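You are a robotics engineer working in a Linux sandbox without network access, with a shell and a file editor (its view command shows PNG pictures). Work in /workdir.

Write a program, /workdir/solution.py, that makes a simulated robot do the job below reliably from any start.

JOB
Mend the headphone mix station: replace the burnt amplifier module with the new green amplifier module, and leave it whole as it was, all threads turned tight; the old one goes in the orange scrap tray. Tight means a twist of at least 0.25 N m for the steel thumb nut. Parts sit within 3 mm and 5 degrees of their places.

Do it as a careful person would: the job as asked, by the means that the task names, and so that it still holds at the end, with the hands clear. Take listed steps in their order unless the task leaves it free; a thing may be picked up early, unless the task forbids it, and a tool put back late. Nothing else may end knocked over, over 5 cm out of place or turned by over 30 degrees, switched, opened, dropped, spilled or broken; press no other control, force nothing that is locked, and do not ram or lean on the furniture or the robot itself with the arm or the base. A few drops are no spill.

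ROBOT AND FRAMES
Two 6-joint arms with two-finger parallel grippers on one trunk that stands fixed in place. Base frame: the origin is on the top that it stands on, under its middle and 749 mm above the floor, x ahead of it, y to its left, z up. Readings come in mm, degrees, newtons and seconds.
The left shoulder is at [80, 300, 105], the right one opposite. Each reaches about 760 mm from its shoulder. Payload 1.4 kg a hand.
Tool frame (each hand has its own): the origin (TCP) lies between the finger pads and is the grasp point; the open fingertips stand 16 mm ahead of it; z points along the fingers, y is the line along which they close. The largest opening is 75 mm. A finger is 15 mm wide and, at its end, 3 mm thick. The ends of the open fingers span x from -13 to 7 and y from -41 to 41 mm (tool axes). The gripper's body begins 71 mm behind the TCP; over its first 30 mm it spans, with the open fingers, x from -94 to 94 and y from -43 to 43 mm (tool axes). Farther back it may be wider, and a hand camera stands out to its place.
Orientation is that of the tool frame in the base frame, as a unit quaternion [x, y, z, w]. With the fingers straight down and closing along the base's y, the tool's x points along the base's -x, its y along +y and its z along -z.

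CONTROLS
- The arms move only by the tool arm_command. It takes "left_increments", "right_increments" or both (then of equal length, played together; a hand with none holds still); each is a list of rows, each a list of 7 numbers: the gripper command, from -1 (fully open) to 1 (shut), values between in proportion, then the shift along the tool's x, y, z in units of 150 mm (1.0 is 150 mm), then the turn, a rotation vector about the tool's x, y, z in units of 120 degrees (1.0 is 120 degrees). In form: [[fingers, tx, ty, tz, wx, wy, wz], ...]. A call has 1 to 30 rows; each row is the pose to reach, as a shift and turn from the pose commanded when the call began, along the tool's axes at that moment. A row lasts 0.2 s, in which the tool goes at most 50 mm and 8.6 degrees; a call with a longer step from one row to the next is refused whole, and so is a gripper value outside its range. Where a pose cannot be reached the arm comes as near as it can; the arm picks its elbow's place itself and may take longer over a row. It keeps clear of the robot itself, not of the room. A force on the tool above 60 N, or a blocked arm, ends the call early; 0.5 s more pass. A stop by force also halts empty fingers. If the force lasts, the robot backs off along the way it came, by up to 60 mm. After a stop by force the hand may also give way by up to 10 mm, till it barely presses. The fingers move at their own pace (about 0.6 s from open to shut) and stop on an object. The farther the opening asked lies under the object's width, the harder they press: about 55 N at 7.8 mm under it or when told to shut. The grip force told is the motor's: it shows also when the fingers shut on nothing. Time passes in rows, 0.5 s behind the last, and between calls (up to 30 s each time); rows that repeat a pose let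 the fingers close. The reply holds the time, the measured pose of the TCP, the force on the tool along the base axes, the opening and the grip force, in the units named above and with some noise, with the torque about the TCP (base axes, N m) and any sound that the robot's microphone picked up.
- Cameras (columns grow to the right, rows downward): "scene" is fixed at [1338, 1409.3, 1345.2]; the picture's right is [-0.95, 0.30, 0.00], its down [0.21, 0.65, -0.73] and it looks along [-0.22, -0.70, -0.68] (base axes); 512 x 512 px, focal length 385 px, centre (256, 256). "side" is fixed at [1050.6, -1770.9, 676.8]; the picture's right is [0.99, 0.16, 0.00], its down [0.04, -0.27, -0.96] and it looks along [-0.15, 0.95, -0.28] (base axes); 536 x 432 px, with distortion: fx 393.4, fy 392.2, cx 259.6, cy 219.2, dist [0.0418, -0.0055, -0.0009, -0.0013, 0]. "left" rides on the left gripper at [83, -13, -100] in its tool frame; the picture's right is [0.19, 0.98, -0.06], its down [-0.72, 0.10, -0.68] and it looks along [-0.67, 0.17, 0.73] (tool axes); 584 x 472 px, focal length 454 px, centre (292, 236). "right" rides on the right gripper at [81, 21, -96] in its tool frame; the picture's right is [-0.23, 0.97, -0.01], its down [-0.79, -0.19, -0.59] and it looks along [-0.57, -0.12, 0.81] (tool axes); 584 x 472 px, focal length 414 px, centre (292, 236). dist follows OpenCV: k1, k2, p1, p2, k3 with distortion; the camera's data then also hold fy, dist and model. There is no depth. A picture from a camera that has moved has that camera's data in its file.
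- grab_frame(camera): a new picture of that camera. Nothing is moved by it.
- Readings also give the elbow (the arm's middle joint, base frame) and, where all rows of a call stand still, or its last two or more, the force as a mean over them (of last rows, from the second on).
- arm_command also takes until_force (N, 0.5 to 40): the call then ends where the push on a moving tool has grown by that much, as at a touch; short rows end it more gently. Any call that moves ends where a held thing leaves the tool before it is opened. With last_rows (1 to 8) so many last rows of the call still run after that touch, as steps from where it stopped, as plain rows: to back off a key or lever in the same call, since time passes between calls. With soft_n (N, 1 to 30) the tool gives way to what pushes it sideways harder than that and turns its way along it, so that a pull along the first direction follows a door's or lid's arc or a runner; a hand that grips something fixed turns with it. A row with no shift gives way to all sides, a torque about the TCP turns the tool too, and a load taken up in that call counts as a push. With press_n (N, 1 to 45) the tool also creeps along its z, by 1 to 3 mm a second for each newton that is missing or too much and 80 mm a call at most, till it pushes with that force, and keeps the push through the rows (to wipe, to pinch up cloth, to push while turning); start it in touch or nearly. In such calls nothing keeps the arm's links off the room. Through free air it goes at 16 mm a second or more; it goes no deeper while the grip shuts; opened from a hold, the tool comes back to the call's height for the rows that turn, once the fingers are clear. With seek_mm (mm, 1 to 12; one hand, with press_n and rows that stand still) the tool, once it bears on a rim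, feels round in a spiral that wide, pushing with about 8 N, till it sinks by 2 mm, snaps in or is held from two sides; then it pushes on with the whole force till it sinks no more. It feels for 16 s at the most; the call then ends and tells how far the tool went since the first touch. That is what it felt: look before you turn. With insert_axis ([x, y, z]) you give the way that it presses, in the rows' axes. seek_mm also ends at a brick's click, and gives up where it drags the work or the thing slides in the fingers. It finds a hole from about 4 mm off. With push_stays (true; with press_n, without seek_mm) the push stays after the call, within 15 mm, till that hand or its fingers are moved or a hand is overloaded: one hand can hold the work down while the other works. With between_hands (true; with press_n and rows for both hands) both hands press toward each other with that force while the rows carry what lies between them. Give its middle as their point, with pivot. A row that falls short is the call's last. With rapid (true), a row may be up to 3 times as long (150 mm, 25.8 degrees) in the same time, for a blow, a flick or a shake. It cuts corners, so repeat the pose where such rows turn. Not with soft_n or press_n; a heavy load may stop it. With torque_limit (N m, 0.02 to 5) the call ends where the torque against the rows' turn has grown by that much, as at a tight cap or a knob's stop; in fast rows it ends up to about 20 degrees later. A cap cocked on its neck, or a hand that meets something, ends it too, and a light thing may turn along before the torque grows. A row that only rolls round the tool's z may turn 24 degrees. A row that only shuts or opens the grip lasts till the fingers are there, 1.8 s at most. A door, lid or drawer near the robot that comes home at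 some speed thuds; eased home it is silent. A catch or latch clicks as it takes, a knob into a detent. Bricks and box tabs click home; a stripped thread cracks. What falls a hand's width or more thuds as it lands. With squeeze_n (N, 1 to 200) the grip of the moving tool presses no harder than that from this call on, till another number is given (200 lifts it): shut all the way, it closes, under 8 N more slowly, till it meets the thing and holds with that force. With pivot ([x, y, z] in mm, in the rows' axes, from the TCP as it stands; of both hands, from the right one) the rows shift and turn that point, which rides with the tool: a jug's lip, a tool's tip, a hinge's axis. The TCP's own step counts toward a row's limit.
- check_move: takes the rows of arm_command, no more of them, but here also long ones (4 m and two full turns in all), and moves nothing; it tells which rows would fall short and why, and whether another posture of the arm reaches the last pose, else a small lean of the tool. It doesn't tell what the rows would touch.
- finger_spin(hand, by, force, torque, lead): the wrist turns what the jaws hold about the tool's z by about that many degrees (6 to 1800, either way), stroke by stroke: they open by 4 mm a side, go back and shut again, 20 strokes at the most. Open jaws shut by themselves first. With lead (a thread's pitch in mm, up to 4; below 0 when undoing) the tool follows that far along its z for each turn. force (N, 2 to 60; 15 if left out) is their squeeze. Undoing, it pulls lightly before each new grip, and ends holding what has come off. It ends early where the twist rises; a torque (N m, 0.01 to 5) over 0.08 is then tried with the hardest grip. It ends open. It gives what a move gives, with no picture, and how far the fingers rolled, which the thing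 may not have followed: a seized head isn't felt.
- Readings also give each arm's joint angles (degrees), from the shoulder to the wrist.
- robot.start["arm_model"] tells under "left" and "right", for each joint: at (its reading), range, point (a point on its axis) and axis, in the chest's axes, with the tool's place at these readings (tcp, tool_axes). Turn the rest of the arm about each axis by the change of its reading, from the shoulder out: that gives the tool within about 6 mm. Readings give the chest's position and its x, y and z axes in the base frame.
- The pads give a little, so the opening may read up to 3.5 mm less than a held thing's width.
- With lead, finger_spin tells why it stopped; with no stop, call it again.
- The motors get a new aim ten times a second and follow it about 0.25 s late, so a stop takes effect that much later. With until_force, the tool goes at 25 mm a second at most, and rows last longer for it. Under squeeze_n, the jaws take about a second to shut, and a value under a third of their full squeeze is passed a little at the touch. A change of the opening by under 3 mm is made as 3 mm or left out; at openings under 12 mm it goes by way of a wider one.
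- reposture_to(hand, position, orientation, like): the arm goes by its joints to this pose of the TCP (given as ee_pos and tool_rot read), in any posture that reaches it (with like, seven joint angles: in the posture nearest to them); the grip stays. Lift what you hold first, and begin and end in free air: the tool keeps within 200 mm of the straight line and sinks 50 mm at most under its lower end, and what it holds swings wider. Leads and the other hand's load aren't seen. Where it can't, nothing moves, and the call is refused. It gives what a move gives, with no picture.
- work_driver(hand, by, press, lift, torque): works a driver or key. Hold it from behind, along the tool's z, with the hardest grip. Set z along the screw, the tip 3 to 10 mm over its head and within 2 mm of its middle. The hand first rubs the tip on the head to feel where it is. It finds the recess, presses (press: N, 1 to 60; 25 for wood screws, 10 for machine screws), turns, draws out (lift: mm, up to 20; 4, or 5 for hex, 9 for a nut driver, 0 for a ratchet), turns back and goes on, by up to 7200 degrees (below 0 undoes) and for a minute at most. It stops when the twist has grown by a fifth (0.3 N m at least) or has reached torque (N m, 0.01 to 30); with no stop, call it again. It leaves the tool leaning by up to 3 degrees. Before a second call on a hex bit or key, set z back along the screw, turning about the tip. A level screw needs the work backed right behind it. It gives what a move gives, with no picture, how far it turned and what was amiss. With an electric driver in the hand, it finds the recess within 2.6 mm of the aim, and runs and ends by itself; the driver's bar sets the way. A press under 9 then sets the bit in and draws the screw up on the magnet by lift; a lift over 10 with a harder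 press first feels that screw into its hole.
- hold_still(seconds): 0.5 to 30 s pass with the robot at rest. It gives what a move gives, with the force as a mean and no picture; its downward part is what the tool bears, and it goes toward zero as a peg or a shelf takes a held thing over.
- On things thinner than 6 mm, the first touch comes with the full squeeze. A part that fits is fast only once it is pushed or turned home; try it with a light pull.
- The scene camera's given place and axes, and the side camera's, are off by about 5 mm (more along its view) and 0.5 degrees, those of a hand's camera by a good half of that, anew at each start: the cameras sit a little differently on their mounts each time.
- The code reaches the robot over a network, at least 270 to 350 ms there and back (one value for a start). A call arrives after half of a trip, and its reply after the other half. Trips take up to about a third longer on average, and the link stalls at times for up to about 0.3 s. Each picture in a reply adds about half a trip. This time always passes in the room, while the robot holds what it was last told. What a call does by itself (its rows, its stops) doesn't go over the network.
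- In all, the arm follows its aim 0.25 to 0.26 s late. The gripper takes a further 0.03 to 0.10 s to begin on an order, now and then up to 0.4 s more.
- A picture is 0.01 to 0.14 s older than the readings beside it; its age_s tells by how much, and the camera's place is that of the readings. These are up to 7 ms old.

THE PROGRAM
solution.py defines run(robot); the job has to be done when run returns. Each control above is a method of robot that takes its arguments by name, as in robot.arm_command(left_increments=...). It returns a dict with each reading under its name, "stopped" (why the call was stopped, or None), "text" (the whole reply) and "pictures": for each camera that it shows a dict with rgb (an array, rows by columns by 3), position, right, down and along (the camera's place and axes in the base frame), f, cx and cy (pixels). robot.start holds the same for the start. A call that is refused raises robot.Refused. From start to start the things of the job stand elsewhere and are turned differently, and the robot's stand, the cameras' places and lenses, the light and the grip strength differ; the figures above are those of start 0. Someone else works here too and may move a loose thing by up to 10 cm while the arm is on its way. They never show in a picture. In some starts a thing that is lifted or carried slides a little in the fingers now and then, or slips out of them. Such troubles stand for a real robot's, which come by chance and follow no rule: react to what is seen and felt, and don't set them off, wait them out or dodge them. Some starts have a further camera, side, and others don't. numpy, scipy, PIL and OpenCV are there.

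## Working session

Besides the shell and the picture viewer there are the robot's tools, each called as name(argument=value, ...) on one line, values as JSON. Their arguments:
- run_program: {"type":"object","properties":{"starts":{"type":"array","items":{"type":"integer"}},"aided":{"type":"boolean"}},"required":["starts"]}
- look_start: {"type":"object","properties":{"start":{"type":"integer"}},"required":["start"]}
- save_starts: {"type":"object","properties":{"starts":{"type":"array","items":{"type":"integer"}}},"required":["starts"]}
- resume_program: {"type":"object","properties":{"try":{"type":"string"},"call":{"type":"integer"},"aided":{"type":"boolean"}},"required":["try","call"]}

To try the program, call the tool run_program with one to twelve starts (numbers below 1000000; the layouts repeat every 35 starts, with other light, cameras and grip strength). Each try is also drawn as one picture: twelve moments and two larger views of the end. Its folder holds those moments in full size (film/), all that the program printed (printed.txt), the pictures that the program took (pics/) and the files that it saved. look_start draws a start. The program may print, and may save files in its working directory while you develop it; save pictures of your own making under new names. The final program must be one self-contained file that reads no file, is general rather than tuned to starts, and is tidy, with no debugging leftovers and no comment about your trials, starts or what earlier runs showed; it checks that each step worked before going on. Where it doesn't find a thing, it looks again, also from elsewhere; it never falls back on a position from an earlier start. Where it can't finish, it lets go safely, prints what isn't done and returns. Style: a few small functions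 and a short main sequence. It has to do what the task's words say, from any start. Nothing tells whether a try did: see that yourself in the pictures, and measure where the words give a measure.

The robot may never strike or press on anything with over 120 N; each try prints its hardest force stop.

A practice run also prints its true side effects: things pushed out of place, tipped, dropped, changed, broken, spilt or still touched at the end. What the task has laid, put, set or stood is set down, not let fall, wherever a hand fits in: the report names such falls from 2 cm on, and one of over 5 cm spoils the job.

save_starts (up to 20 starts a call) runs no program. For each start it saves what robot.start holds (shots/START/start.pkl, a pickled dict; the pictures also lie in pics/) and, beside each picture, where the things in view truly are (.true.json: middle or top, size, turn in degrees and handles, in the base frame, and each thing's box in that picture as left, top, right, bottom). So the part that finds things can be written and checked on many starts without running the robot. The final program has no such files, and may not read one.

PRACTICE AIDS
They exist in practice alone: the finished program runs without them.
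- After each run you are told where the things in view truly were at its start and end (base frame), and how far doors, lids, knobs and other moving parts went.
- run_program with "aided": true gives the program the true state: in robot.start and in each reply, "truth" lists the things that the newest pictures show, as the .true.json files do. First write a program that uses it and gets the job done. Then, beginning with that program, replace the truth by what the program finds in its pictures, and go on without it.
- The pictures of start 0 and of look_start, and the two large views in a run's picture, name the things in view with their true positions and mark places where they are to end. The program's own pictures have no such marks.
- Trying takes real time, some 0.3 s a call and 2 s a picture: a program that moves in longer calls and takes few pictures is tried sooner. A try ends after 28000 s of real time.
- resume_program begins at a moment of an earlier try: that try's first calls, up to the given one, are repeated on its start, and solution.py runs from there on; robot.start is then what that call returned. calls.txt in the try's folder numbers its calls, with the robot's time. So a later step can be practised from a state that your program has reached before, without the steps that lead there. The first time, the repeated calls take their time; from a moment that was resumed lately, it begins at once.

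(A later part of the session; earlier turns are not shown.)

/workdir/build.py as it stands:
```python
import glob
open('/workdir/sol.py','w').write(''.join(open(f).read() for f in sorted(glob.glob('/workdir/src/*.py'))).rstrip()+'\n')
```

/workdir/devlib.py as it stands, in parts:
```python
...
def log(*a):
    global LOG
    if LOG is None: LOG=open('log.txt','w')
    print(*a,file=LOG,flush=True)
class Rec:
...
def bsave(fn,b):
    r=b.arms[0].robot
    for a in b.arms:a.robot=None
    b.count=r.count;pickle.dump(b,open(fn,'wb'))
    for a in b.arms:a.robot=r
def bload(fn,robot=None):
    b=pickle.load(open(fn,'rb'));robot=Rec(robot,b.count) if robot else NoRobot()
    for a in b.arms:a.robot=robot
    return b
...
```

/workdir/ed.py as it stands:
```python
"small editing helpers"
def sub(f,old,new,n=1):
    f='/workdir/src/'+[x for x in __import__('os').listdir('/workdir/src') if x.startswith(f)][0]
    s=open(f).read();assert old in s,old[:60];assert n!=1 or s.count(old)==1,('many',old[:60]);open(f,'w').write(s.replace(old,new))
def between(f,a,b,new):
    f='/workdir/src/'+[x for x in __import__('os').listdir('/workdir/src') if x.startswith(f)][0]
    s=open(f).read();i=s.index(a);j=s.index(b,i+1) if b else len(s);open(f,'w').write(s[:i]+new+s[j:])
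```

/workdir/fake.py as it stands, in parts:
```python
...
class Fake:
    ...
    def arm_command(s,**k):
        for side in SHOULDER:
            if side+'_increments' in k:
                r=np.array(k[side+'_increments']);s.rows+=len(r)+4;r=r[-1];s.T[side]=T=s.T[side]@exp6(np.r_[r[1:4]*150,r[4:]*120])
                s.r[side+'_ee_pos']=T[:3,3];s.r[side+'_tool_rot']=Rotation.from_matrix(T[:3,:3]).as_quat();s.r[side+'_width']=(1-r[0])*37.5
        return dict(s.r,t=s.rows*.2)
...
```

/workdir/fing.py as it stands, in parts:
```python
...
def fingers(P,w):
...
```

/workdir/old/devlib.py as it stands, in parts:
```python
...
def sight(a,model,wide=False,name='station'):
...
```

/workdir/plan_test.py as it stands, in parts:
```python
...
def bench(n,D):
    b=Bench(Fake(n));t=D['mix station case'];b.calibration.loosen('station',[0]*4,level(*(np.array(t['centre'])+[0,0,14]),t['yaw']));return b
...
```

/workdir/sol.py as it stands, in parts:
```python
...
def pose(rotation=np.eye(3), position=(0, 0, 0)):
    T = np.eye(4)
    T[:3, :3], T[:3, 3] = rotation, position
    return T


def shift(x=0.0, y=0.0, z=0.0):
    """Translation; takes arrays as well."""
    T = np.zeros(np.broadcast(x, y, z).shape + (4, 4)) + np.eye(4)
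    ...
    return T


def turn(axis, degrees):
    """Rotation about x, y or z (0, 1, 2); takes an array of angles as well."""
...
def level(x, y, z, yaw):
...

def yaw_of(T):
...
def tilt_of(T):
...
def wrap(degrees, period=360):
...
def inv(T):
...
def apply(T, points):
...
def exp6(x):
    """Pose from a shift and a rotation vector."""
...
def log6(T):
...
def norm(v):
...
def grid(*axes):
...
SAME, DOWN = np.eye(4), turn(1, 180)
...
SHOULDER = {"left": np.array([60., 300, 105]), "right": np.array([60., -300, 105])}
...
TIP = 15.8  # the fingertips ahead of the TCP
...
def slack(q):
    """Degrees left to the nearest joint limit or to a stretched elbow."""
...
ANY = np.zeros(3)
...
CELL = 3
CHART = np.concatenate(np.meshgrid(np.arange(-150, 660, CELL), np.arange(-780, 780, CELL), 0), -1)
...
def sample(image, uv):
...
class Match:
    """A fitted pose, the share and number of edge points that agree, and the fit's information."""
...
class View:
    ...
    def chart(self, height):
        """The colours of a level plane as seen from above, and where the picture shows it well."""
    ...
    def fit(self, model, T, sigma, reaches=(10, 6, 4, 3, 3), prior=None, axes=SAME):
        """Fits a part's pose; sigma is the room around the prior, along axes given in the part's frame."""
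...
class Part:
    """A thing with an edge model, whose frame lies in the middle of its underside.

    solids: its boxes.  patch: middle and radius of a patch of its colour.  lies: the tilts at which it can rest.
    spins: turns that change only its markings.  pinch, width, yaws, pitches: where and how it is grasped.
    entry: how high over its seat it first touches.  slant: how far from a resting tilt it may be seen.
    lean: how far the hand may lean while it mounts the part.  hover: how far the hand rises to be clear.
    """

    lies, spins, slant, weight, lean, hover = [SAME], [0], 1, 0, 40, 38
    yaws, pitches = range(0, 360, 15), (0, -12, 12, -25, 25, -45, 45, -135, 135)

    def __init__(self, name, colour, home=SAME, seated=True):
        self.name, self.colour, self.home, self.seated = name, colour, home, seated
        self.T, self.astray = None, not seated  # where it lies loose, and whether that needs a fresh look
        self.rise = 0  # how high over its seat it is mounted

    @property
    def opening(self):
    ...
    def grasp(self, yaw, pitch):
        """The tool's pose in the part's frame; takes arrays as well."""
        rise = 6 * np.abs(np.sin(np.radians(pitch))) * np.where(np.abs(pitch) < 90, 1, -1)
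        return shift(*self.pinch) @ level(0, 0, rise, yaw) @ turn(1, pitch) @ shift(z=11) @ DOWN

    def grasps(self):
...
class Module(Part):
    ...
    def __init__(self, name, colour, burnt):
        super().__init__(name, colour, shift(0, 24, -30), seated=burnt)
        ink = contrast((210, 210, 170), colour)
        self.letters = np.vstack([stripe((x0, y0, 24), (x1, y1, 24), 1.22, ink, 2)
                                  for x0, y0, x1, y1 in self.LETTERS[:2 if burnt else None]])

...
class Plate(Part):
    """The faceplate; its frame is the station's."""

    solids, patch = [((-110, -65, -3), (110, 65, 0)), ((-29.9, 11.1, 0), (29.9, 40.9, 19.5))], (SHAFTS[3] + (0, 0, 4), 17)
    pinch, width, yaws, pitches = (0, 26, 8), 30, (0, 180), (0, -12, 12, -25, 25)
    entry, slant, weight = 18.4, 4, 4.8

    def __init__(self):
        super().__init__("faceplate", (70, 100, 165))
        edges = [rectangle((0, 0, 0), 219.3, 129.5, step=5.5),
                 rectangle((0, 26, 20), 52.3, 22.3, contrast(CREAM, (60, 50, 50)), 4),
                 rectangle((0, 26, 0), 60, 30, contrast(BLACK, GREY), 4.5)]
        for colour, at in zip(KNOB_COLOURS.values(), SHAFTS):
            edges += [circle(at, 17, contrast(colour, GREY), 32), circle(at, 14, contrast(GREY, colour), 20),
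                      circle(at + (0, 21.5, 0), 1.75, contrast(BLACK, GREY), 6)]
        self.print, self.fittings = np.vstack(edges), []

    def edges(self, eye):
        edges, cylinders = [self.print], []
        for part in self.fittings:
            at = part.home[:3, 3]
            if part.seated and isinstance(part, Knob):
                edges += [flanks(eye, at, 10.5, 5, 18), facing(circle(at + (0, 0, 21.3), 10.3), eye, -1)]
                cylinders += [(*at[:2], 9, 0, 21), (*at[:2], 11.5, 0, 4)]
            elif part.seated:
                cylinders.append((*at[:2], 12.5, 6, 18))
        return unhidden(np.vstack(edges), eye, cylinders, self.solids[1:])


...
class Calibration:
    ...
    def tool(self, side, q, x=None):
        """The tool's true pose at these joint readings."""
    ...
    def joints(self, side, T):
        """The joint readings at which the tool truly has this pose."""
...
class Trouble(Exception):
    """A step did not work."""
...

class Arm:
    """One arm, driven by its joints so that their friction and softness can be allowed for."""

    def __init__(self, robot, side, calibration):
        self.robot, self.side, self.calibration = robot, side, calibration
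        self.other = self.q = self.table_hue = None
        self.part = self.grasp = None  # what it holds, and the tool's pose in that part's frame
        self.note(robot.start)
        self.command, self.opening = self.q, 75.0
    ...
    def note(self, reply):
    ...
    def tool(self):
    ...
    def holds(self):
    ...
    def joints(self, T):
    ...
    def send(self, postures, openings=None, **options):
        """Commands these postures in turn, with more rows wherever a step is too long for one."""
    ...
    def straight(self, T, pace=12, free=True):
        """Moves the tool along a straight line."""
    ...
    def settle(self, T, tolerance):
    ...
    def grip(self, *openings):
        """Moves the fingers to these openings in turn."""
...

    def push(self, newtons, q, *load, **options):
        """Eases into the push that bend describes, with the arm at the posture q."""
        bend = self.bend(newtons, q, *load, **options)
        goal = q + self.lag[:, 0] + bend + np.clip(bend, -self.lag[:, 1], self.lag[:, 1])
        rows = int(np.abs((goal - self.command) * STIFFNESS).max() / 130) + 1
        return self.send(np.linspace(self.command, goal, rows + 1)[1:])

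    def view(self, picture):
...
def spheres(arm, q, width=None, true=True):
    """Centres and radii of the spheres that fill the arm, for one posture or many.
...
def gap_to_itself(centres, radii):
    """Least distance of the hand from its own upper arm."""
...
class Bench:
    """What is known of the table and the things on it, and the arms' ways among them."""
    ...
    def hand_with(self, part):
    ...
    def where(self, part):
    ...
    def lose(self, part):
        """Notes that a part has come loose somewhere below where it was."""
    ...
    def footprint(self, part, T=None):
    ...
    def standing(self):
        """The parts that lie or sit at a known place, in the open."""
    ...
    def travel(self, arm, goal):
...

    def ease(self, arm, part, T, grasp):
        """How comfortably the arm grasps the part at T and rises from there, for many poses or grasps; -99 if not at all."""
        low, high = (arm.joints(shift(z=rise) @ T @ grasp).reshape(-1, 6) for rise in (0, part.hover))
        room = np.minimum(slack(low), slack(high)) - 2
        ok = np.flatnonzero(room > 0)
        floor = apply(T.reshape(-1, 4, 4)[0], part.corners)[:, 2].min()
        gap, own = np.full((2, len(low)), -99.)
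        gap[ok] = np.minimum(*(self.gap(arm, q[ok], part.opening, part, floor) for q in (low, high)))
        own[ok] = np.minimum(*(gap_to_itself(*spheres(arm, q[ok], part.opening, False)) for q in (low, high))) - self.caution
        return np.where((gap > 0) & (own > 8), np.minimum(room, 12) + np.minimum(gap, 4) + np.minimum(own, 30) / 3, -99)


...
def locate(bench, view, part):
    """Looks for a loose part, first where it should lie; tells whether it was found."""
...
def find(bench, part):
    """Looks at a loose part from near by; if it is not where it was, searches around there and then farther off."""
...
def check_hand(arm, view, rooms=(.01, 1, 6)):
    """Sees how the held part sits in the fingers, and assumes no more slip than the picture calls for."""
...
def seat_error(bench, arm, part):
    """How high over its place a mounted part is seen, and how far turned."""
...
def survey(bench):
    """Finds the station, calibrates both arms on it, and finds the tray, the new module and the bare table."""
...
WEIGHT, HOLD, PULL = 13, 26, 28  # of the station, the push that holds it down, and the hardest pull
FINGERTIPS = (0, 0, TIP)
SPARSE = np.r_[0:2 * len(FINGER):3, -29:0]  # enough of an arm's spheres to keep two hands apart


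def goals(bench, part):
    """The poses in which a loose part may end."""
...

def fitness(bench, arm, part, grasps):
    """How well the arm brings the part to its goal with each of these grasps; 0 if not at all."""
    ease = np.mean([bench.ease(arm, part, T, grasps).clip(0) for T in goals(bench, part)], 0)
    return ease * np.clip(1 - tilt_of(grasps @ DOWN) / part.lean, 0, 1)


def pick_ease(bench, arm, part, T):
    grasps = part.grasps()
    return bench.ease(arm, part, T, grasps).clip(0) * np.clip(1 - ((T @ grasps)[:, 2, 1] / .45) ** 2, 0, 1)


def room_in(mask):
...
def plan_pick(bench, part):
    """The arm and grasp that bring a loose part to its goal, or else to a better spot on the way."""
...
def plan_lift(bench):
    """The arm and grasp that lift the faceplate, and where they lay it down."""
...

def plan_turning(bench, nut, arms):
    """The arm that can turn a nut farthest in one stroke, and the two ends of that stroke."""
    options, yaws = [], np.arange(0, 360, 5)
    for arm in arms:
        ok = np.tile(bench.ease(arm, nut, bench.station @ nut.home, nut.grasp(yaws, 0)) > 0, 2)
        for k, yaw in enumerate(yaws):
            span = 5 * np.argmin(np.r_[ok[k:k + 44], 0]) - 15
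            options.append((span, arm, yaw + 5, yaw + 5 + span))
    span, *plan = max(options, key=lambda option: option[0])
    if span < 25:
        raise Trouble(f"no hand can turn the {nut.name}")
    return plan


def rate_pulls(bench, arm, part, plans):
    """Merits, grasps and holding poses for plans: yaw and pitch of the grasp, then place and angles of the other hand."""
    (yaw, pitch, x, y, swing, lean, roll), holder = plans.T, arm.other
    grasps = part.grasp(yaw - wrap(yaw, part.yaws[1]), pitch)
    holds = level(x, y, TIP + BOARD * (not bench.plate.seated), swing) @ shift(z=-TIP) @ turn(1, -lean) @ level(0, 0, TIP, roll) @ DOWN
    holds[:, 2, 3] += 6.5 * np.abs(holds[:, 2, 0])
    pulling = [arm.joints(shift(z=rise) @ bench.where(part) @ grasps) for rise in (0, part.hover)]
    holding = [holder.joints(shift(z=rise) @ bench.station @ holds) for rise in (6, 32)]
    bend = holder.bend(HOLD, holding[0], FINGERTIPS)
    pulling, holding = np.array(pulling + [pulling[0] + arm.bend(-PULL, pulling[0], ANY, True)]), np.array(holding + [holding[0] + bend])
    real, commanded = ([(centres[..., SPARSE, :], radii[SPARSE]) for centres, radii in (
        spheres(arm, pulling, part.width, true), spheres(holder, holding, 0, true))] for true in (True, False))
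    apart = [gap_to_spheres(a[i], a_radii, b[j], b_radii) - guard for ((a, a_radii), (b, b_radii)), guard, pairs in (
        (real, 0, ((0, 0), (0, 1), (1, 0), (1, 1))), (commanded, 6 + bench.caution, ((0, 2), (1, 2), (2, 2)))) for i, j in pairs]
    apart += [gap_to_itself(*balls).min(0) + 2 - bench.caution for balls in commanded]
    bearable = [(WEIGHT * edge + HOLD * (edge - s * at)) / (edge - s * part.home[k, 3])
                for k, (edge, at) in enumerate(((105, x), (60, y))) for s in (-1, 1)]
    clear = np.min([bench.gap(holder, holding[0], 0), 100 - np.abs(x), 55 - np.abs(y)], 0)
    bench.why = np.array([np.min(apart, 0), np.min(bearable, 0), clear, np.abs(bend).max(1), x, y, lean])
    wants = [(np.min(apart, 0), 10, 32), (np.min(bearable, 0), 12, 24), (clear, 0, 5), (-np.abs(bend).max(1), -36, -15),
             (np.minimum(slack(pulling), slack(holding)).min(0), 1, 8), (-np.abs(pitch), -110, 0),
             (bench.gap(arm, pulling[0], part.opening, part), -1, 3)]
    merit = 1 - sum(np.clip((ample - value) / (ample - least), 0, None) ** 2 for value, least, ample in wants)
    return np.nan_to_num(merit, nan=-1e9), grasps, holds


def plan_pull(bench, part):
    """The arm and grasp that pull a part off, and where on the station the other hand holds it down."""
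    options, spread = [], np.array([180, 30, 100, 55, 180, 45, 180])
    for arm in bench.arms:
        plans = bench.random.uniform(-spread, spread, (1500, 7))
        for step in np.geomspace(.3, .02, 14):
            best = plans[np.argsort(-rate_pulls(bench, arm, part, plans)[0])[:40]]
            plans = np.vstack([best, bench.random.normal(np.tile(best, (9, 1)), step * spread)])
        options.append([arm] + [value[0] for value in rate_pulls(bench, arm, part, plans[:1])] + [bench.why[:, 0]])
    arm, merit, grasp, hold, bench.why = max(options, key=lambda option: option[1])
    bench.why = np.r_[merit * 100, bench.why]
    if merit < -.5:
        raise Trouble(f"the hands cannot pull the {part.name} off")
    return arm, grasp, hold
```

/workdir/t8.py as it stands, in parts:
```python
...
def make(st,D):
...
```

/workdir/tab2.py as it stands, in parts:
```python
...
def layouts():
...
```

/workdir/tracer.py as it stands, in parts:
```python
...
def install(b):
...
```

```bash
cd /workdir && python - <<'E'
from ed import *
between('h','def plan_pull',None,'''def plan_pull(bench, part):
    """The arm and grasp that pull a part off, and where on the station the other hand holds it down."""
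    options, spread = [], np.array([180, 30, 100, 55, 180, 45, 180])
    for arm in sorted(bench.arms, key=lambda arm: norm(SHOULDER[arm.side] - bench.where(part)[:3, 3])):
        plans = bench.random.uniform(-spread, spread, (1500, 7))
        for step in np.geomspace(.3, .02, 14):
            best = plans[np.argsort(-rate_pulls(bench, arm, part, plans)[0])[:40]]
            plans = np.vstack([best, bench.random.normal(np.tile(best, (9, 1)), step * spread)])
        options.append([arm] + [value[0] for value in rate_pulls(bench, arm, part, plans[:1])])
        if options[-1][1] > .96:
            break
    arm, merit, grasp, hold = max(options, key=lambda option: option[1])
    if merit < -.5:
        raise Trouble(f"the hands cannot pull the {part.name} off")
    return arm, grasp, hold


''')
between('h','    bench.why = np.array','    wants =','')
sub('e','''    def push(self''','''    def relax(self):
        """Takes the force out of the arm, where it is."""
        self.send([self.q + self.lag[:, 0]])

    def rise(self, height, free=True):
        """Lifts the tool within the plane of the fingers, or as much of the way as is in reach."""
        for share in (1, .7, .4):
            with contextlib.suppress(OutOfReach):
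                return self.straight(above(self.tool, share * height), free=free)

    def push(self''')
sub('e','class Arm:','''def above(T, height):
    """A pose of the tool, moved upward within the plane of the fingers."""
    up = (0, 0, 1) - T[:3, 1] * T[2, 1]
    return shift(*height * up / norm(up)) @ T


class Arm:''')
sub('e','''        """Lifts the tool within the plane of the fingers, or as much of the way as is in reach."""
        for share in (1, .7, .4):
            with contextlib.suppress(OutOfReach):
                return self.straight(above(self.tool, share * height), free=free)''','''        """Lifts the tool by this much, or by as much as is in reach."""
        for share in (1, .7, .4):
            with contextlib.suppress(OutOfReach):
                return self.straight(shift(z=share * height) @ self.tool, free=free)''')
E
cat > src/i_handling.py <<'E'
# ------------------------------------------------------------------ picking up and setting down


def watch(bench, arm, part):
    """Looks at a part that the hand is about to take, which must still be near where it was."""
    before = bench.where(part)
    seen = sight(bench, arm, arm.look()) if part.seated else locate(bench, arm.look(), part)
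    if not seen or norm(log6(inv(before) @ bench.where(part))) > 30:
        part.astray = not seen
        raise Trouble(f"the {part.name} is not where it was")


def closing(arm, part, last):
    """Openings through which the fingers close gently on a part."""
    return [w for w in part.width + np.array([4, .5, -3, -6.5]) if last + 3 <= w <= arm.opening - 3] + [last]


def take(bench, arm, part, grasp):
    """Brings the fingers around a part, correcting by sight on the way, and closes them."""
    arm.grip(part.opening)
    bench.go(arm, above(bench.where(part) @ grasp, part.hover))
    watch(bench, arm, part)
    arm.straight(above(bench.where(part) @ grasp, .7 * part.hover))
    arm.settle(above(bench.where(part) @ grasp, .7 * part.hover), 2.5)
    arm.straight(above(bench.where(part) @ grasp, 0 if part.seated else 4))
    watch(bench, arm, part)
    arm.settle(bench.where(part) @ grasp, 1.2)
    arm.grip(*closing(arm, part, 0))
    if not -3.5 < arm.width - part.width < 1.5:
        if arm.width < 12 or not part.seated:
            bench.lose(part)
        arm.grip(part.opening)
        raise Trouble(f"the fingers missed the {part.name}")
    arm.part, arm.grasp = part, inv(bench.where(part)) @ arm.tool
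    check_hand(arm, arm.look(), (1, 6))


def let_go(bench, arm):
    part = arm.part
    arm.relax()
    part.T, part.astray, arm.part = bench.where(part), False, None
    arm.grip(part.width + 3, part.opening)
    arm.rise(part.hover)


def set_down(bench, arm, T):
    """Lowers the held part to a pose, and on until something bears it."""
    arm.settle(shift(z=.8 * arm.part.hover) @ T @ arm.grasp, 4)
    for depth in range(6, 30, 5):
        aim = shift(z=-depth - 1.5 * arm.part.weight) @ T @ arm.grasp
        arm.straight(aim, free=False)
        if arm.tool[2, 3] > aim[2, 3] + 3:
            break
    let_go(bench, arm)


def park(bench, arm, choose=spots):
    """Sets the held part down on a spot that is seen to be bare."""
    part = arm.part
    for _ in range(4):
        for T in choose(bench, arm, part, arm.grasp)[:1]:
            bench.go(arm, shift(z=part.hover) @ T @ arm.grasp)
            check_hand(arm, view := arm.look())
            (colours, seen), place = view.chart(bench.table), bench.footprint(part, T)
            taken = seen & place & (norm((colours[..., 1:] - arm.table_hue) * (1, .6)) > .2)
            if taken.sum() < 12:
                return set_down(bench, arm, T)
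            bench.bare &= ~taken
    raise Trouble(f"there is no room for the {part.name}")


def pick_up(bench, part):
    """The arm that holds a loose part, after picking it up if need be."""
    if not bench.hand_with(part):
        if part.astray:
            find(bench, part)
        arm, grasp = plan_pick(bench, part)
        take(bench, arm, part, grasp)
        arm.rise(part.hover, free=False)
        check_hand(arm, arm.look())
    return bench.hand_with(part)


def fetch(bench, part):
    """The arm that holds a loose part so that it can bring it to its goal; it may be set down on the way."""
    for _ in range(4):
        arm = pick_up(bench, part)
        if fitness(bench, arm, part, arm.grasp[None], 3).any():
            return arm
        park(bench, arm, relay_spots)
    raise Trouble(f"no hand can bring the {part.name} to its place")


# ------------------------------------------------------------------ taking apart


def hold_down(bench, arm, hold):
    """Sets the shut fingers on the station and pushes; gives the posture in which they touched."""
    arm.grip(0)
    bench.travel(arm, arm.joints(shift(z=32) @ bench.station @ hold))
    sight(bench, arm, arm.look())
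    arm.settle(shift(z=28) @ bench.station @ hold, 2)
    arm.straight(shift(z=-5) @ bench.station @ hold, free=False)
    touch = arm.q
    if norm((arm.tool - bench.station @ hold)[:3, 3]) > 7 or arm.push(HOLD, touch, FINGERTIPS)["stopped"]:
        raise Trouble("the station cannot be held down")
    return touch


def pull_off(bench, part):
    """Pulls a knob or module off, harder and harder, while the other hand holds the station down."""
    arm, grasp, hold = plan_pull(bench, part)
    take(bench, arm, part, grasp)
    touch, seated, start = hold_down(bench, arm.other, hold), arm.q, arm.tool
    for newtons in range(7, PULL + 1, 3):
        reply = arm.push(-newtons, seated, recoil_upright=True)
        if not arm.holds or "pop" in reply["text"] or arm.tool[2, 3] - start[2, 3] > 8 + .6 * newtons:
            break
    else:
        raise Trouble(f"the {part.name} does not come off")
    part.seated = not arm.holds
    arm.straight(shift(z=part.hover) @ start, free=False)
    arm.other.push(0, touch, FINGERTIPS)
    arm.other.rise(32)
    check_hand(arm, view := arm.look())
    sight(bench, arm, view)


def lift_plate(bench, plate):
    arm, grasp, _ = plan_lift(bench)
    take(bench, arm, plate, grasp)
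    seated, start = arm.q, arm.tool
    for newtons in (5, 9):
        arm.push(-newtons, seated, recoil_upright=True)
    plate.seated = False
    arm.straight(shift(z=plate.hover) @ start, 8, free=False)
    if arm.tool[2, 3] < start[2, 3] + plate.entry + 4:
        plate.seated = True
        raise Trouble("the faceplate does not come off")
    check_hand(arm, arm.look())


def yaw_on(bench, arm, near):
    """The hand's yaw against the station, counted from the nearest full turn."""
    return near + wrap(yaw_of(inv(bench.station) @ arm.tool @ DOWN) - near)


def stroke(bench, arm, nut, start, end, pace, openings, sink=0, **options):
    """Moves the fingers through the openings, then turns about the nut's axis, by pace degrees a row."""
    steps = np.r_[0, .5, np.ones(int(abs(end - start) / pace)), .5]
    yaws = start + (end - start) * np.cumsum(steps) / steps.sum()
    rises = (yaws - start) / 360 * (openings[-1] < nut.width)
    aims = list(arm.aims(arm.joints(bench.where(nut) @ shift(z=rises - sink) @ nut.grasp(yaws, 0))))
    still = arm.command if openings[-1] < nut.width else arm.q + arm.lag[:, 0]
    nut.rise = np.clip(nut.rise + rises[-1], 0, nut.entry)
    return arm.send([still] * len(openings) + aims, openings + openings[-1:] * len(aims), rapid=True, **options)


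def swing_back(bench, arm, nut, start, end):
    """Opens the fingers, turns them back and centres them on the nut again."""
    stroke(bench, arm, nut, start, end, 23, [arm.opening, nut.opening - 3])
    watch(bench, arm, nut)
    arm.settle(bench.where(nut) @ nut.grasp(end, 0), 1.5)


def comes_off(arm):
    """Tries a light pull on what the hand holds."""
    posture, height = arm.q, arm.tool[2, 3]
    arm.push(-4, posture, recoil_upright=True)
    if arm.tool[2, 3] > height + 2.5:
        arm.push(-7, posture, recoil_upright=True)
    if arm.tool[2, 3] > height + 6:
        return True
    arm.push(0, posture)


def unscrew(bench, nut):
    arm, low, high, easiest = plan_turning(bench, nut, bench.arms)
    take(bench, arm, nut, nut.grasp(easiest, 0))
    start, turned = easiest, 0
    while turned < 3600:
        end = high if turned else min(start + 25, high)
        stroke(bench, arm, nut, start, end, 14 if turned else 4, closing(arm, nut, 19 if turned > 25 else 0))
        if not arm.holds:
            bench.lose(nut)
            raise Trouble(f"the {nut.name} has fallen off")
        turned += end - start
        if turned > 720 and comes_off(arm):
            nut.seated, arm.grasp = False, nut.grasp(0, 0)
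            arm.rise(nut.hover - 8)
            return check_hand(arm, arm.look(), (1, 6))
        swing_back(bench, arm, nut, end, start := low)
    raise Trouble(f"the {nut.name} does not come off")


def take_off(bench, part, detach):
    if part.seated:
        detach(bench, part)
    park(bench, pick_up(bench, part))


def scrap(bench, module):
    """Pulls the burnt module, stands it in the tray and sees that it stays there."""
    if module.seated:
        pull_off(bench, module)
    arm = fetch(bench, module)
    for _ in range(2):
        T = max(goals(bench, module), key=lambda T: bench.ease(arm, module, T, arm.grasp, 3) - arm.miss(T @ arm.grasp) / 20)
        bench.go(arm, shift(z=module.hover) @ T @ arm.grasp)
        watch(bench, arm, bench.tray)
    set_down(bench, arm, T)
    if not locate(bench, arm.look(), module):
        find(bench, module)
    if not in_tray(bench, module):
        raise Trouble(f"the {module.name} is not in the tray")


def in_tray(bench, part):
    return np.abs(apply(inv(bench.tray.T) @ part.T, part.pinch)).max() < 38


# ------------------------------------------------------------------ putting together


def align(bench, arm, miss):
    """Holds the part just over its seat, by sight; after a miss, a little to one side.  Gives the tool's seated pose."""
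    part = arm.part
    aside = part.play * np.sqrt(miss) * np.array([np.cos(2.4 * miss), np.sin(2.4 * miss)])

    def over(height):
        return bench.station @ part.home @ shift(*aside, height) @ arm.grasp
    bench.go(arm, over(part.hover))
    for height, tolerance in ((9, 1.5), (4, .5), (3.5, .45)):
        check_hand(arm, view := arm.look())
        if not sight(bench, arm, view) and part is not bench.plate:
            raise Trouble("the station is not where it was")
        if height > 3.5:
            arm.straight(over(part.entry + height), 8)
        arm.settle(over(part.entry + height), tolerance)
    return over(0)


def enter(bench, arm, newtons):
    """Lowers the held part onto its seat and pushes lightly, feeling around until it goes in."""
    part = arm.part
    for miss in range(10):
        seated = align(bench, arm, miss)
        arm.straight(shift(z=part.entry - 5) @ seated, 3, free=False)
        home = arm.joints(shift(z=seated[2, 3] - arm.tool[2, 3]) @ arm.tool)
        for force in (newtons, 0):
            arm.push(force, home)
        if arm.holds and arm.tool[2, 3] - seated[2, 3] < part.entry / 2:
            part.seated, part.rise = True, 0
            return home
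        arm.straight(shift(z=part.hover) @ seated, free=False)
    raise Trouble(f"the {part.name} does not go in")


def push_home(bench, part):
    """Mounts a knob or module, and pushes and turns it until it is seen to sit right."""
    if part.seated:
        arm = max(bench.arms, key=lambda arm: fitness(bench, arm, part, part.grasps()).max())
    else:
        arm = fetch(bench, part)
        home = enter(bench, arm, 22)
        for force in (32, 0):
            arm.push(force, home)
        let_go(bench, arm)
    for newtons in (38, 45, 45, None):
        part.rise, spin = seat_error(bench, arm, part)
        if part.rise < 1 and abs(spin) < 3:
            return
        raise Trouble(f"the {part.name} does not sit right")


def lay_plate(bench, plate):
    arm = fetch(bench, plate)
    enter(bench, arm, 3)
    let_go(bench, arm)


def screw_on(bench, nut):
    pass


E
python - <<'E'
from ed import *
sub('h','def fitness(bench, arm, part, grasps):','def fitness(bench, arm, part, grasps, lenience=0):')
sub('h',"bench.ease(arm, part, T, grasps).clip(0) for T in goals","bench.ease(arm, part, T, grasps, lenience).clip(0) for T in goals")
sub('h',"/ part.lean, 0, 1)","/ (part.lean + 2 * lenience), 0, 1)")
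between('h','def plan_turning','def rate_pulls','''def plan_turning(bench, nut, arms):
    """The arm that turns a nut farthest in one stroke, the two ends of that stroke, and the easiest yaw between."""
    options, yaws = [], np.arange(0, 720, 5)
    for arm in arms:
        turning, rising = (bench.ease(arm, nut, bench.station @ nut.home, nut.grasp(yaws, 0), rise=rise) for rise in (12, nut.hover))
        for k in range(72):
            span = np.argmin(np.r_[turning[k:k + 43] > 0, 0]) - 1
            if span > 6 and rising[k:k + span - 4].max() > 0:
                options.append((span, arm, yaws[k], yaws[k + span], yaws[k + rising[k:k + span - 4].argmax()]))
    if not options:
        raise Trouble(f"no hand can turn the {nut.name}")
    longest = [option[1:] for option in options if option[0] == max(option[0] for option in options)]
    return max(longest, key=lambda plan: slack(plan[0].joints(bench.station @ nut.home @ nut.grasp(np.linspace(*plan[1:3], 9), 0))).min())


''')
between('f','    def ease(',None,'''    def ease(self, arm, part, T, grasp, lenience=0, rise=None):
        """How comfortably the arm grasps the part at T and rises from there, for many poses or grasps; -99 if not at all."""
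        low, high = (arm.joints(shift(z=z) @ T @ grasp).reshape(-1, 6) for z in (0, rise or part.hover))
        room = np.minimum(slack(low), slack(high)) - 3 + lenience
        ok = np.flatnonzero(room > 0)
        floor = apply(T.reshape(-1, 4, 4)[0], part.corners)[:, 2].min()
        gap, own = np.full((2, len(low)), -99.)
        gap[ok] = np.minimum(*(self.gap(arm, q[ok], part.opening, part, floor) for q in (low, high))) + lenience
        own[ok] = np.minimum(*(gap_to_itself(*spheres(arm, q[ok], part.opening, False)) for q in (low, high))) - self.caution + lenience
        return np.where((gap > 0) & (own > 8), np.minimum(room, 12) + np.minimum(gap, 4) + np.minimum(own, 30) / 3, -99)


''')
sub('c','''        ink = contrast''','''        self.lean = 360 if burnt else self.lean
        ink = contrast''')
E
cat > src/j_job.py <<'E'
# ------------------------------------------------------------------ the job


def recover(bench):
    """Takes all force out of the arms, lets go of what is mounted, and gets the hands clear."""
    for arm in sorted(bench.arms, key=lambda arm: arm.part is None):
        arm.relax()
        if arm.part and arm.part.seated:
            let_go(bench, arm)
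        elif arm.part and not arm.holds:
            bench.lose(arm.part)
        if not arm.part and arm.width > 3:
            arm.grip(max(arm.opening, 45))
        if bench.gap(arm, arm.q) < 12:
            arm.rise(25)


def attempt(bench, step, *arguments):
    """Does a step, and again from where things stand if it fails."""
    bench.caution = 0
    for tries_left in range(6, -1, -1):
        try:
            return step(bench, *arguments)
        except Trouble as trouble:
            bench.caution += 4 if isinstance(trouble, OutOfReach) else 1
            if not tries_left:
                raise
        with contextlib.suppress(Trouble):
            recover(bench)


def steps(bench):
    yield "find the station, the tray and the new module", prepare
    for knob in bench.knobs:
        yield f"take off the {knob.name}", take_off, knob, pull_off
    for nut in bench.nuts:
        yield f"take off the {nut.name}", take_off, nut, unscrew
    yield "take off the faceplate", take_off, bench.plate, lift_plate
    yield "put the burnt module in the scrap tray", scrap, bench.old
    yield "plug in the new module", push_home, bench.new
    yield "put the faceplate back", lay_plate, bench.plate
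    for nut in bench.nuts:
        yield f"screw the {nut.name} tight", screw_on, nut
    for knob in bench.knobs:
        yield f"put the {knob.name} back", push_home, knob


def prepare(bench):
    survey(bench)
    bench.reserved = room_in(~bench.footprint(bench.plate, plan_lift(bench)[2])) < 20
E
python build.py
cat > devrun.py <<'E'
"runs the job's steps with logging and a checkpoint before each"
from devlib import *
import tracer
def go(robot,ck=None,first=0,last=99,tries=True,only=None):
    b=bload(ck,robot) if ck else Bench(Rec(robot))
    if ck:
        for a in b.arms:a.note(robot.start);a.robot.start=dict(robot.start,pictures=b.pics)
    else:b.pics={k:robot.start['pictures'][k] for k in SHOULDER}
    tracer.install(b)
    for k,(text,step,*args) in enumerate(sol.steps(b)):
        if first<=k<=last and (only is None or k in only):
            log(f'== {k} {text}');bsave(f'ck{k:02d}.pkl',b)
            try:sol.attempt(b,step,*args) if tries else step(b,*args)
            except Trouble as e:print('FAILED',k,text,e);bsave('ckfail.pkl',b);return b
    bsave('ckend.pkl',b);return b
E
cat > t9.py <<'E'
"offline dry run of the job's logic: perfect arms, no pictures"
from t8 import *
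import tracer,devlib
def dry(st,D):
    b=make(st,D);rec=b.arms[0].robot;F=rec._r
    X,Y=CHART[...,0],CHART[...,1];A=b.tray.T[1,3]>0
    b.top=(X<(470 if A else 520))&(abs(Y)<640);b.bare=b.top&((X>130)|(abs(Y)>420))&(norm(CHART-b.tray.T[:3,3])>120)&(norm(CHART-b.new.T[:3,3])>50)
    for c in((150,-590),(50,535)) if A else((290,340),):b.bare&=np.hypot(X-c[0],Y-c[1])>120
    sol.survey=lambda b:None;sol.sight=lambda b,a,v:Match(b.station,1,99);sol.locate=lambda b,v,p:True;sol.check_hand=lambda *a:None;sol.seat_error=lambda *a:(0,0)
    class V:chart=lambda s,h:(np.zeros(CHART.shape),np.zeros(X.shape,bool))
    def look(a):F.rows+=2;rec.count+=1;return V()
    Arm.look=look;sol.comes_off=lambda a:a.part.rise>6.3
    for a in b.arms:a.table_hue=0
    def cmd(**k):
        r=Fake.arm_command(F,**k);r['text']='t: pop'
        for a in b.arms:
            T=F.T[a.side]
            for p in b.small+[b.plate]:
                if a.part is p or (b.where(p) is not None and not(p is b.old and b.plate.seated) and norm(apply(b.where(p),p.pinch)-apply(T,(0,0,11)))<9):F.r[a.side+'_width']=r[a.side+'_width']=max(r[a.side+'_width'],p.width-1)
        return r
    F.arm_command=cmd
    def sd(b,a,T):a.straight(T@a.grasp);let_go(b,a)
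    sol.set_down=sd;out=[];t=time.time()
    for k,(text,step,*args) in enumerate(sol.steps(b)):
        t0=rec.t
        try:step(b,*args);out.append('%.0f'%(rec.t-t0))
        except Trouble as e:out.append(f'[{text}: {e}]');break
    print(st,*out,'total %.0f cpu %.0f'%(rec.t,time.time()-t),flush=True);return b
if __name__=='__main__':
    L=layouts();os.chdir('/tmp')
    for st in map(int,sys.argv[1:]):dry(st,L[st])
E
export OMP_NUM_THREADS=1 OPENBLAS_NUM_THREADS=1; (python t9.py 0 1 2 > v/a.txt 2>&1 &  python t9.py 13 36 49 > v/b.txt 2>&1; wait); cat v/a.txt v/b.txt
```

```text
Traceback (most recent call last):
  File "/workdir/t9.py", line 31, in <module>
    for st in map(int,sys.argv[1:]):dry(st,L[st])
                                    ~~~^^^^^^^^^^
  File "/workdir/t9.py", line 26, in dry
    try:step(b,*args);out.append('%.0f'%(rec.t-t0))
        ~~~~^^^^^^^^^
  File "/workdir/sol.py", line 1644, in push_home
    home = enter(bench, arm, 22)
  File "/workdir/sol.py", line 1626, in enter
    seated = align(bench, arm, miss)
  File "/workdir/sol.py", line 1607, in align
    aside = part.play * np.sqrt(miss) * np.array([np.cos(2.4 * miss), np.sin(2.4 * miss)])
            ^^^^^^^^^
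AttributeError: 'Module' object has no attribute 'play'
Traceback (most recent call last):
  File "/workdir/t9.py", line 31, in <module>
    for st in map(int,sys.argv[1:]):dry(st,L[st])
                                    ~~~^^^^^^^^^^
  File "/workdir/t9.py", line 26, in dry
    try:step(b,*args);out.append('%.0f'%(rec.t-t0))
        ~~~~^^^^^^^^^
  File "/workdir/sol.py", line 1644, in push_home
    home = enter(bench, arm, 22)
  File "/workdir/sol.py", line 1626, in enter
    seated = align(bench, arm, miss)
  File "/workdir/sol.py", line 1607, in align
    aside = part.play * np.sqrt(miss) * np.array([np.cos(2.4 * miss), np.sin(2.4 * miss)])
            ^^^^^^^^^
AttributeError: 'Module' object has no attribute 'play'
```

```bash
cd /workdir && python - <<'E'
from ed import *
sub('c',"lean, hover = [SAME], [0], 1, 0, 40, 38","lean, hover, play = [SAME], [0], 1, 0, 40, 38, 1")
sub('c',"entry, slant, weight = 18.4, 4, 4.8","entry, slant, weight, play, hover = 18.4, 4, 4.8, 1.5, 44")
sub('c',"rises to be clear.\n","rises to be clear.\n    play: how far off its seat it may be and still go in.\n")
sub('i','''    bench.go(arm, over(part.hover))
''','')
sub('i','''    part = arm.part
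    for miss in range(10):''','''    part = arm.part
    bench.go(arm, bench.station @ part.home @ shift(z=part.hover) @ arm.grasp)
    for miss in range(10):''')
sub('i',"        arm.straight(shift(z=part.hover) @ seated, free=False)\n    raise","        arm.straight(shift(z=part.entry + 12) @ seated, free=False)\n    raise")
between('h','def plan_turning','def rate_pulls','''def plan_turning(bench, nut, arms):
    """The arm that turns a nut farthest in one stroke, the two ends of that stroke, and the yaws at which it can come down."""
    options, yaws = [], np.arange(0, 720, 5)
    for arm in arms:
        turning, rising = (bench.ease(arm, nut, bench.station @ nut.home, nut.grasp(yaws, 0), rise=rise) for rise in (14, nut.hover))
        for k in range(72):
            span = np.arange(k, k + np.argmin(np.r_[turning[k:k + 43] > 0, 0]))
            if len(span) > 6 and rising[span].max() > 0:
                options.append((len(span) + turning[span].min() / 10, arm, *yaws[span[[0, -1]]], yaws[span[rising[span] > 0]]))
    if not options:
        raise Trouble(f"no hand can turn the {nut.name}")
    return max(options, key=lambda option: option[0])[1:]


''')
sub('i','''    arm, low, high, easiest = plan_turning(bench, nut, bench.arms)
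    take(bench, arm, nut, nut.grasp(easiest, 0))
    start, turned = easiest, 0''','''    arm, low, high, entries = plan_turning(bench, nut, bench.arms)
    start, turned = entries[0], 0
    take(bench, arm, nut, nut.grasp(start, 0))''')
sub('i',"shift(z=rises - sink) @ nut.grasp(yaws, 0))))","level(0, 0, rises - sink, yaws - yaw_of(arm.grasp @ DOWN)) @ arm.grasp)))")
sub('i','''    stroke(bench, arm, nut, start, end, 23,''','''    arm.grasp = nut.grasp(0, 0)
    stroke(bench, arm, nut, start, end, 23,''')
sub('i',"nut.seated, arm.grasp = False, nut.grasp(0, 0)","nut.seated = False")
E
python build.py; export OMP_NUM_THREADS=1 OPENBLAS_NUM_THREADS=1; (python t9.py 0 1 2 26 > v/a.txt 2>&1 &  python t9.py 13 36 49 23 > v/b.txt 2>&1; wait); cat v/a.txt v/b.txt
```

```text
0 0 48 47 45 51 49 175 116 28 86 47 40 0 0 33 33 33 34 34 total 899 cpu 32
1 0 54 46 49 45 49 117 124 26 46 70 35 0 0 36 34 34 33 33 total 832 cpu 31
2 0 46 47 52 45 39 126 127 33 86 48 37 0 0 36 32 33 42 36 total 867 cpu 29
26 0 53 49 49 47 42 118 250 [take off the faceplate: there is no room for the faceplate] total 633 cpu 22
13 0 59 45 59 45 47 135 131 31 50 42 38 0 0 35 32 35 38 41 total 862 cpu 41
36 0 49 46 44 44 43 117 125 26 46 [plug in the new module: no hand can take the new module] total 543 cpu 27
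49 0 52 42 41 41 47 122 131 31 54 46 47 0 0 36 41 36 45 39 total 849 cpu 29
23 0 52 48 43 42 44 118 127 27 46 49 33 0 0 33 36 35 32 35 total 799 cpu 28
```

```bash
cd /workdir && python - <<'E'
from ed import *
between('h','def pick_ease','def plan_turning','''def pick_merits(bench, arm, part, T, fit):
    """Merits of the grasps on a part at T: over DIRECT for those that serve at its goal, 0 for those out of reach."""
    grasps = part.grasps()
    ease = bench.ease(arm, part, T, grasps).clip(0) * np.clip(1 - ((T @ grasps)[:, 2, 1] / .45) ** 2, 0, 1)
    return (ease > 0) * (ease + np.where(fit > 0, DIRECT + 4 * np.minimum(ease, fit), 150 - tilt_of(grasps @ DOWN)))


def room_in(mask):
    return CELL * cv2.distanceTransform(np.pad(np.uint8(mask)[1:-1, 1:-1], 1), cv2.DIST_L2, 5)


def spots(bench, arm, part, grasp, lie):
    """Poses on the bare table in which the arm can set the part down, the best first."""
    taken = np.any([bench.footprint(other) for other in bench.standing() + [bench.case] if other is not part], 0)
    room = room_in(bench.bare & ~taken & ~(bench.reserved & (part is not bench.plate)))
    poses = level(*PLACES[:2], bench.table - apply(lie, part.corners)[:, 2].min(), PLACES[2]) @ lie
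    points = grid(*[np.linspace(low, high, int((high - low) / 25) + 2) for low, high in zip(*part.solids[0])][:2], [0], [1])
    clear = sample(room, (np.swapaxes(poses @ points, 1, 2)[..., :2] - CHART[0, 0, :2]) / CELL).min(1)
    inland = sample(room_in(bench.top | (CHART[..., 0] < 150)), (poses[None, :, :2, 3] - CHART[0, 0, :2]) / CELL)[0]
    way = np.abs(arm.joints(poses @ grasp) - arm.joints(bench.where(part) @ grasp)) @ (.08, .05, .05, .05, .05, .03)
    merit = np.minimum(clear, 40) / 4 + np.minimum(inland, 160) / 12 - np.nan_to_num(way, nan=99)
    ease = np.zeros(len(poses))
    if (clear > 22).any():
        ease[clear > 22] = bench.ease(arm, part, poses[clear > 22], grasp, 2 * (arm.part is part))
    return poses[ease > 0][np.argsort(-(merit + ease)[ease > 0])]


def plan_spot(bench, arm, part, grasp):
    """Where to set a part down, upright or else on its side, so that it is best taken up again; and the merit of that."""
    fits, best = {hand: fitness(bench, hand, part, part.grasps()) for hand in bench.arms}, (None, 0)
    for tilt in (0, 90, -90)[:len(part.lies)]:
        poses = spots(bench, arm, part, grasp, exp6(np.r_[ANY, tilt * grasp[:3, 1]]))
        for T in (poses[k * k] for k in range(30) if k * k < len(poses)):
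            merit = max(pick_merits(bench, hand, part, T, fits[hand]).max() for hand in bench.arms)
            if merit > DIRECT + 3.5 * max(fit.max() for fit in fits.values()):
                return T, merit
            best = max(best, (T, merit), key=lambda option: option[1])
    return best


def plan_pick(bench, part):
    """The arm and grasp that bring a loose part to its goal, or else to a better spot on the way."""
    grasps = part.grasps()
    options = [(merit + bench.random.normal(0, 2 * bench.caution), merit, arm, grasp) for arm in bench.arms for merit, grasp
               in zip(pick_merits(bench, arm, part, part.T, fitness(bench, arm, part, grasps)), grasps) if merit]
    for _, merit, arm, grasp in sorted(options, key=lambda option: -option[0])[:12]:
        if merit > DIRECT or plan_spot(bench, arm, part, grasp)[1] > merit:
            return arm, grasp
    part.astray = True
    raise Trouble(f"no hand can take the {part.name}")


def plan_lift(bench):
    """The arm and grasp that lift the faceplate, and where they lay it down."""
    plate, grasps = bench.plate, bench.plate.grasps()
    options = [(fit, arm, grasp) for arm in bench.arms for fit, grasp in zip(fitness(bench, arm, plate, grasps), grasps) if fit]
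    for _, arm, grasp in sorted(options, key=lambda option: -option[0]):
        T, merit = plan_spot(bench, arm, plate, grasp)
        if merit > DIRECT:
            return arm, grasp, T
    raise Trouble("there is no room for the faceplate")


''')
sub('h',"FINGERTIPS = (0, 0, TIP)\n","FINGERTIPS = (0, 0, TIP)\nPLACES = np.random.default_rng(0).uniform((0, -660, 0), (520, 660, 360), (9000, 3)).T\n")
sub('c',"rise = 6 * np.abs(np.sin(np.radians(pitch))) * np.where(np.abs(pitch) < 90, 1, -1)","rise = np.interp(np.abs(pitch), (0, 45, 135), (0, 4.5, -1.5))")
sub('c',"-45, 45, -135, 135)","-45, 45, -90, 90, -135, 135)")
between('i','def park(','def pick_up','''def park(bench, arm):
    """Sets the held part down on a spot that is seen to be bare."""
    part = arm.part
    while (T := plan_spot(bench, arm, part, arm.grasp)[0]) is not None:
        bench.go(arm, shift(z=part.hover) @ T @ arm.grasp)
        check_hand(arm, view := arm.look())
        colours, seen = view.chart(bench.table)
        taken = seen & bench.footprint(part, T) & (norm((colours[..., 1:] - arm.table_hue) * (1, .6)) > .2)
        if taken.sum() < 12:
            return set_down(bench, arm, T)
        bench.bare &= ~taken
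    raise Trouble(f"there is no room for the {part.name}")


''')
sub('i',"park(bench, arm, relay_spots)","park(bench, arm)")
sub('i',"arm.width - part.width < 1.5","arm.width - part.width < (1.5 if part.seated else 4.5)")
E
python build.py; export OMP_NUM_THREADS=1 OPENBLAS_NUM_THREADS=1; (python t9.py 26 3 5 6 7 8 9 10 11 12 15 16 17 18 > v/a.txt 2>&1 &  python t9.py 36 19 20 21 22 24 25 27 28 29 30 31 32 33 > v/b.txt 2>&1; wait); cat v/a.txt v/b.txt
cat > solution.py <<'E'
import sys,os; sys.path.insert(0,'/workdir')
from devrun import *
def run(robot):go(robot,last=2,tries=False)
E
```

```text
Traceback (most recent call last):
  File "/workdir/t9.py", line 31, in <module>
    for st in map(int,sys.argv[1:]):dry(st,L[st])
                                    ~~~^^^^^^^^^^
  File "/workdir/t9.py", line 26, in dry
    try:step(b,*args);out.append('%.0f'%(rec.t-t0))
        ~~~~^^^^^^^^^
  File "/workdir/sol.py", line 1715, in prepare
    bench.reserved = room_in(~bench.footprint(bench.plate, plan_lift(bench)[2])) < 20
                                                           ~~~~~~~~~^^^^^^^
  File "/workdir/sol.py", line 1319, in plan_lift
    T, merit = plan_spot(bench, arm, plate, grasp)
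               ~~~~~~~~~^^^^^^^^^^^^^^^^^^^^^^^^^^
  File "/workdir/sol.py", line 1295, in plan_spot
    merit = max(pick_merits(bench, hand, part, T, fits[hand]).max() for hand in bench.arms)
  File "/workdir/sol.py", line 1295, in <genexpr>
    merit = max(pick_merits(bench, hand, part, T, fits[hand]).max() for hand in bench.arms)
                ~~~~~~~~~~~^^^^^^^^^^^^^^^^^^^^^^^^^^^^^^^^^^
  File "/workdir/sol.py", line 1266, in pick_merits
    return (ease > 0) * (ease + np.where(fit > 0, DIRECT + 4 * np.minimum(ease, fit), 150 - tilt_of(grasps @ DOWN)))
                                                  ^^^^^^
NameError: name 'DIRECT' is not defined
Traceback (most recent call last):
  File "/workdir/t9.py", line 31, in <module>
    for st in map(int,sys.argv[1:]):dry(st,L[st])
                                    ~~~^^^^^^^^^^
  File "/workdir/t9.py", line 26, in dry
    try:step(b,*args);out.append('%.0f'%(rec.t-t0))
        ~~~~^^^^^^^^^
  File "/workdir/sol.py", line 1715, in prepare
    bench.reserved = room_in(~bench.footprint(bench.plate, plan_lift(bench)[2])) < 20
                                                           ~~~~~~~~~^^^^^^^
  File "/workdir/sol.py", line 1319, in plan_lift
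    T, merit = plan_spot(bench, arm, plate, grasp)
               ~~~~~~~~~^^^^^^^^^^^^^^^^^^^^^^^^^^
  File "/workdir/sol.py", line 1295, in plan_spot
    merit = max(pick_merits(bench, hand, part, T, fits[hand]).max() for hand in bench.arms)
  File "/workdir/sol.py", line 1295, in <genexpr>
    merit = max(pick_merits(bench, hand, part, T, fits[hand]).max() for hand in bench.arms)
                ~~~~~~~~~~~^^^^^^^^^^^^^^^^^^^^^^^^^^^^^^^^^^
  File "/workdir/sol.py", line 1266, in pick_merits
    return (ease > 0) * (ease + np.where(fit > 0, DIRECT + 4 * np.minimum(ease, fit), 150 - tilt_of(grasps @ DOWN)))
                                                  ^^^^^^
NameError: name 'DIRECT' is not defined
```

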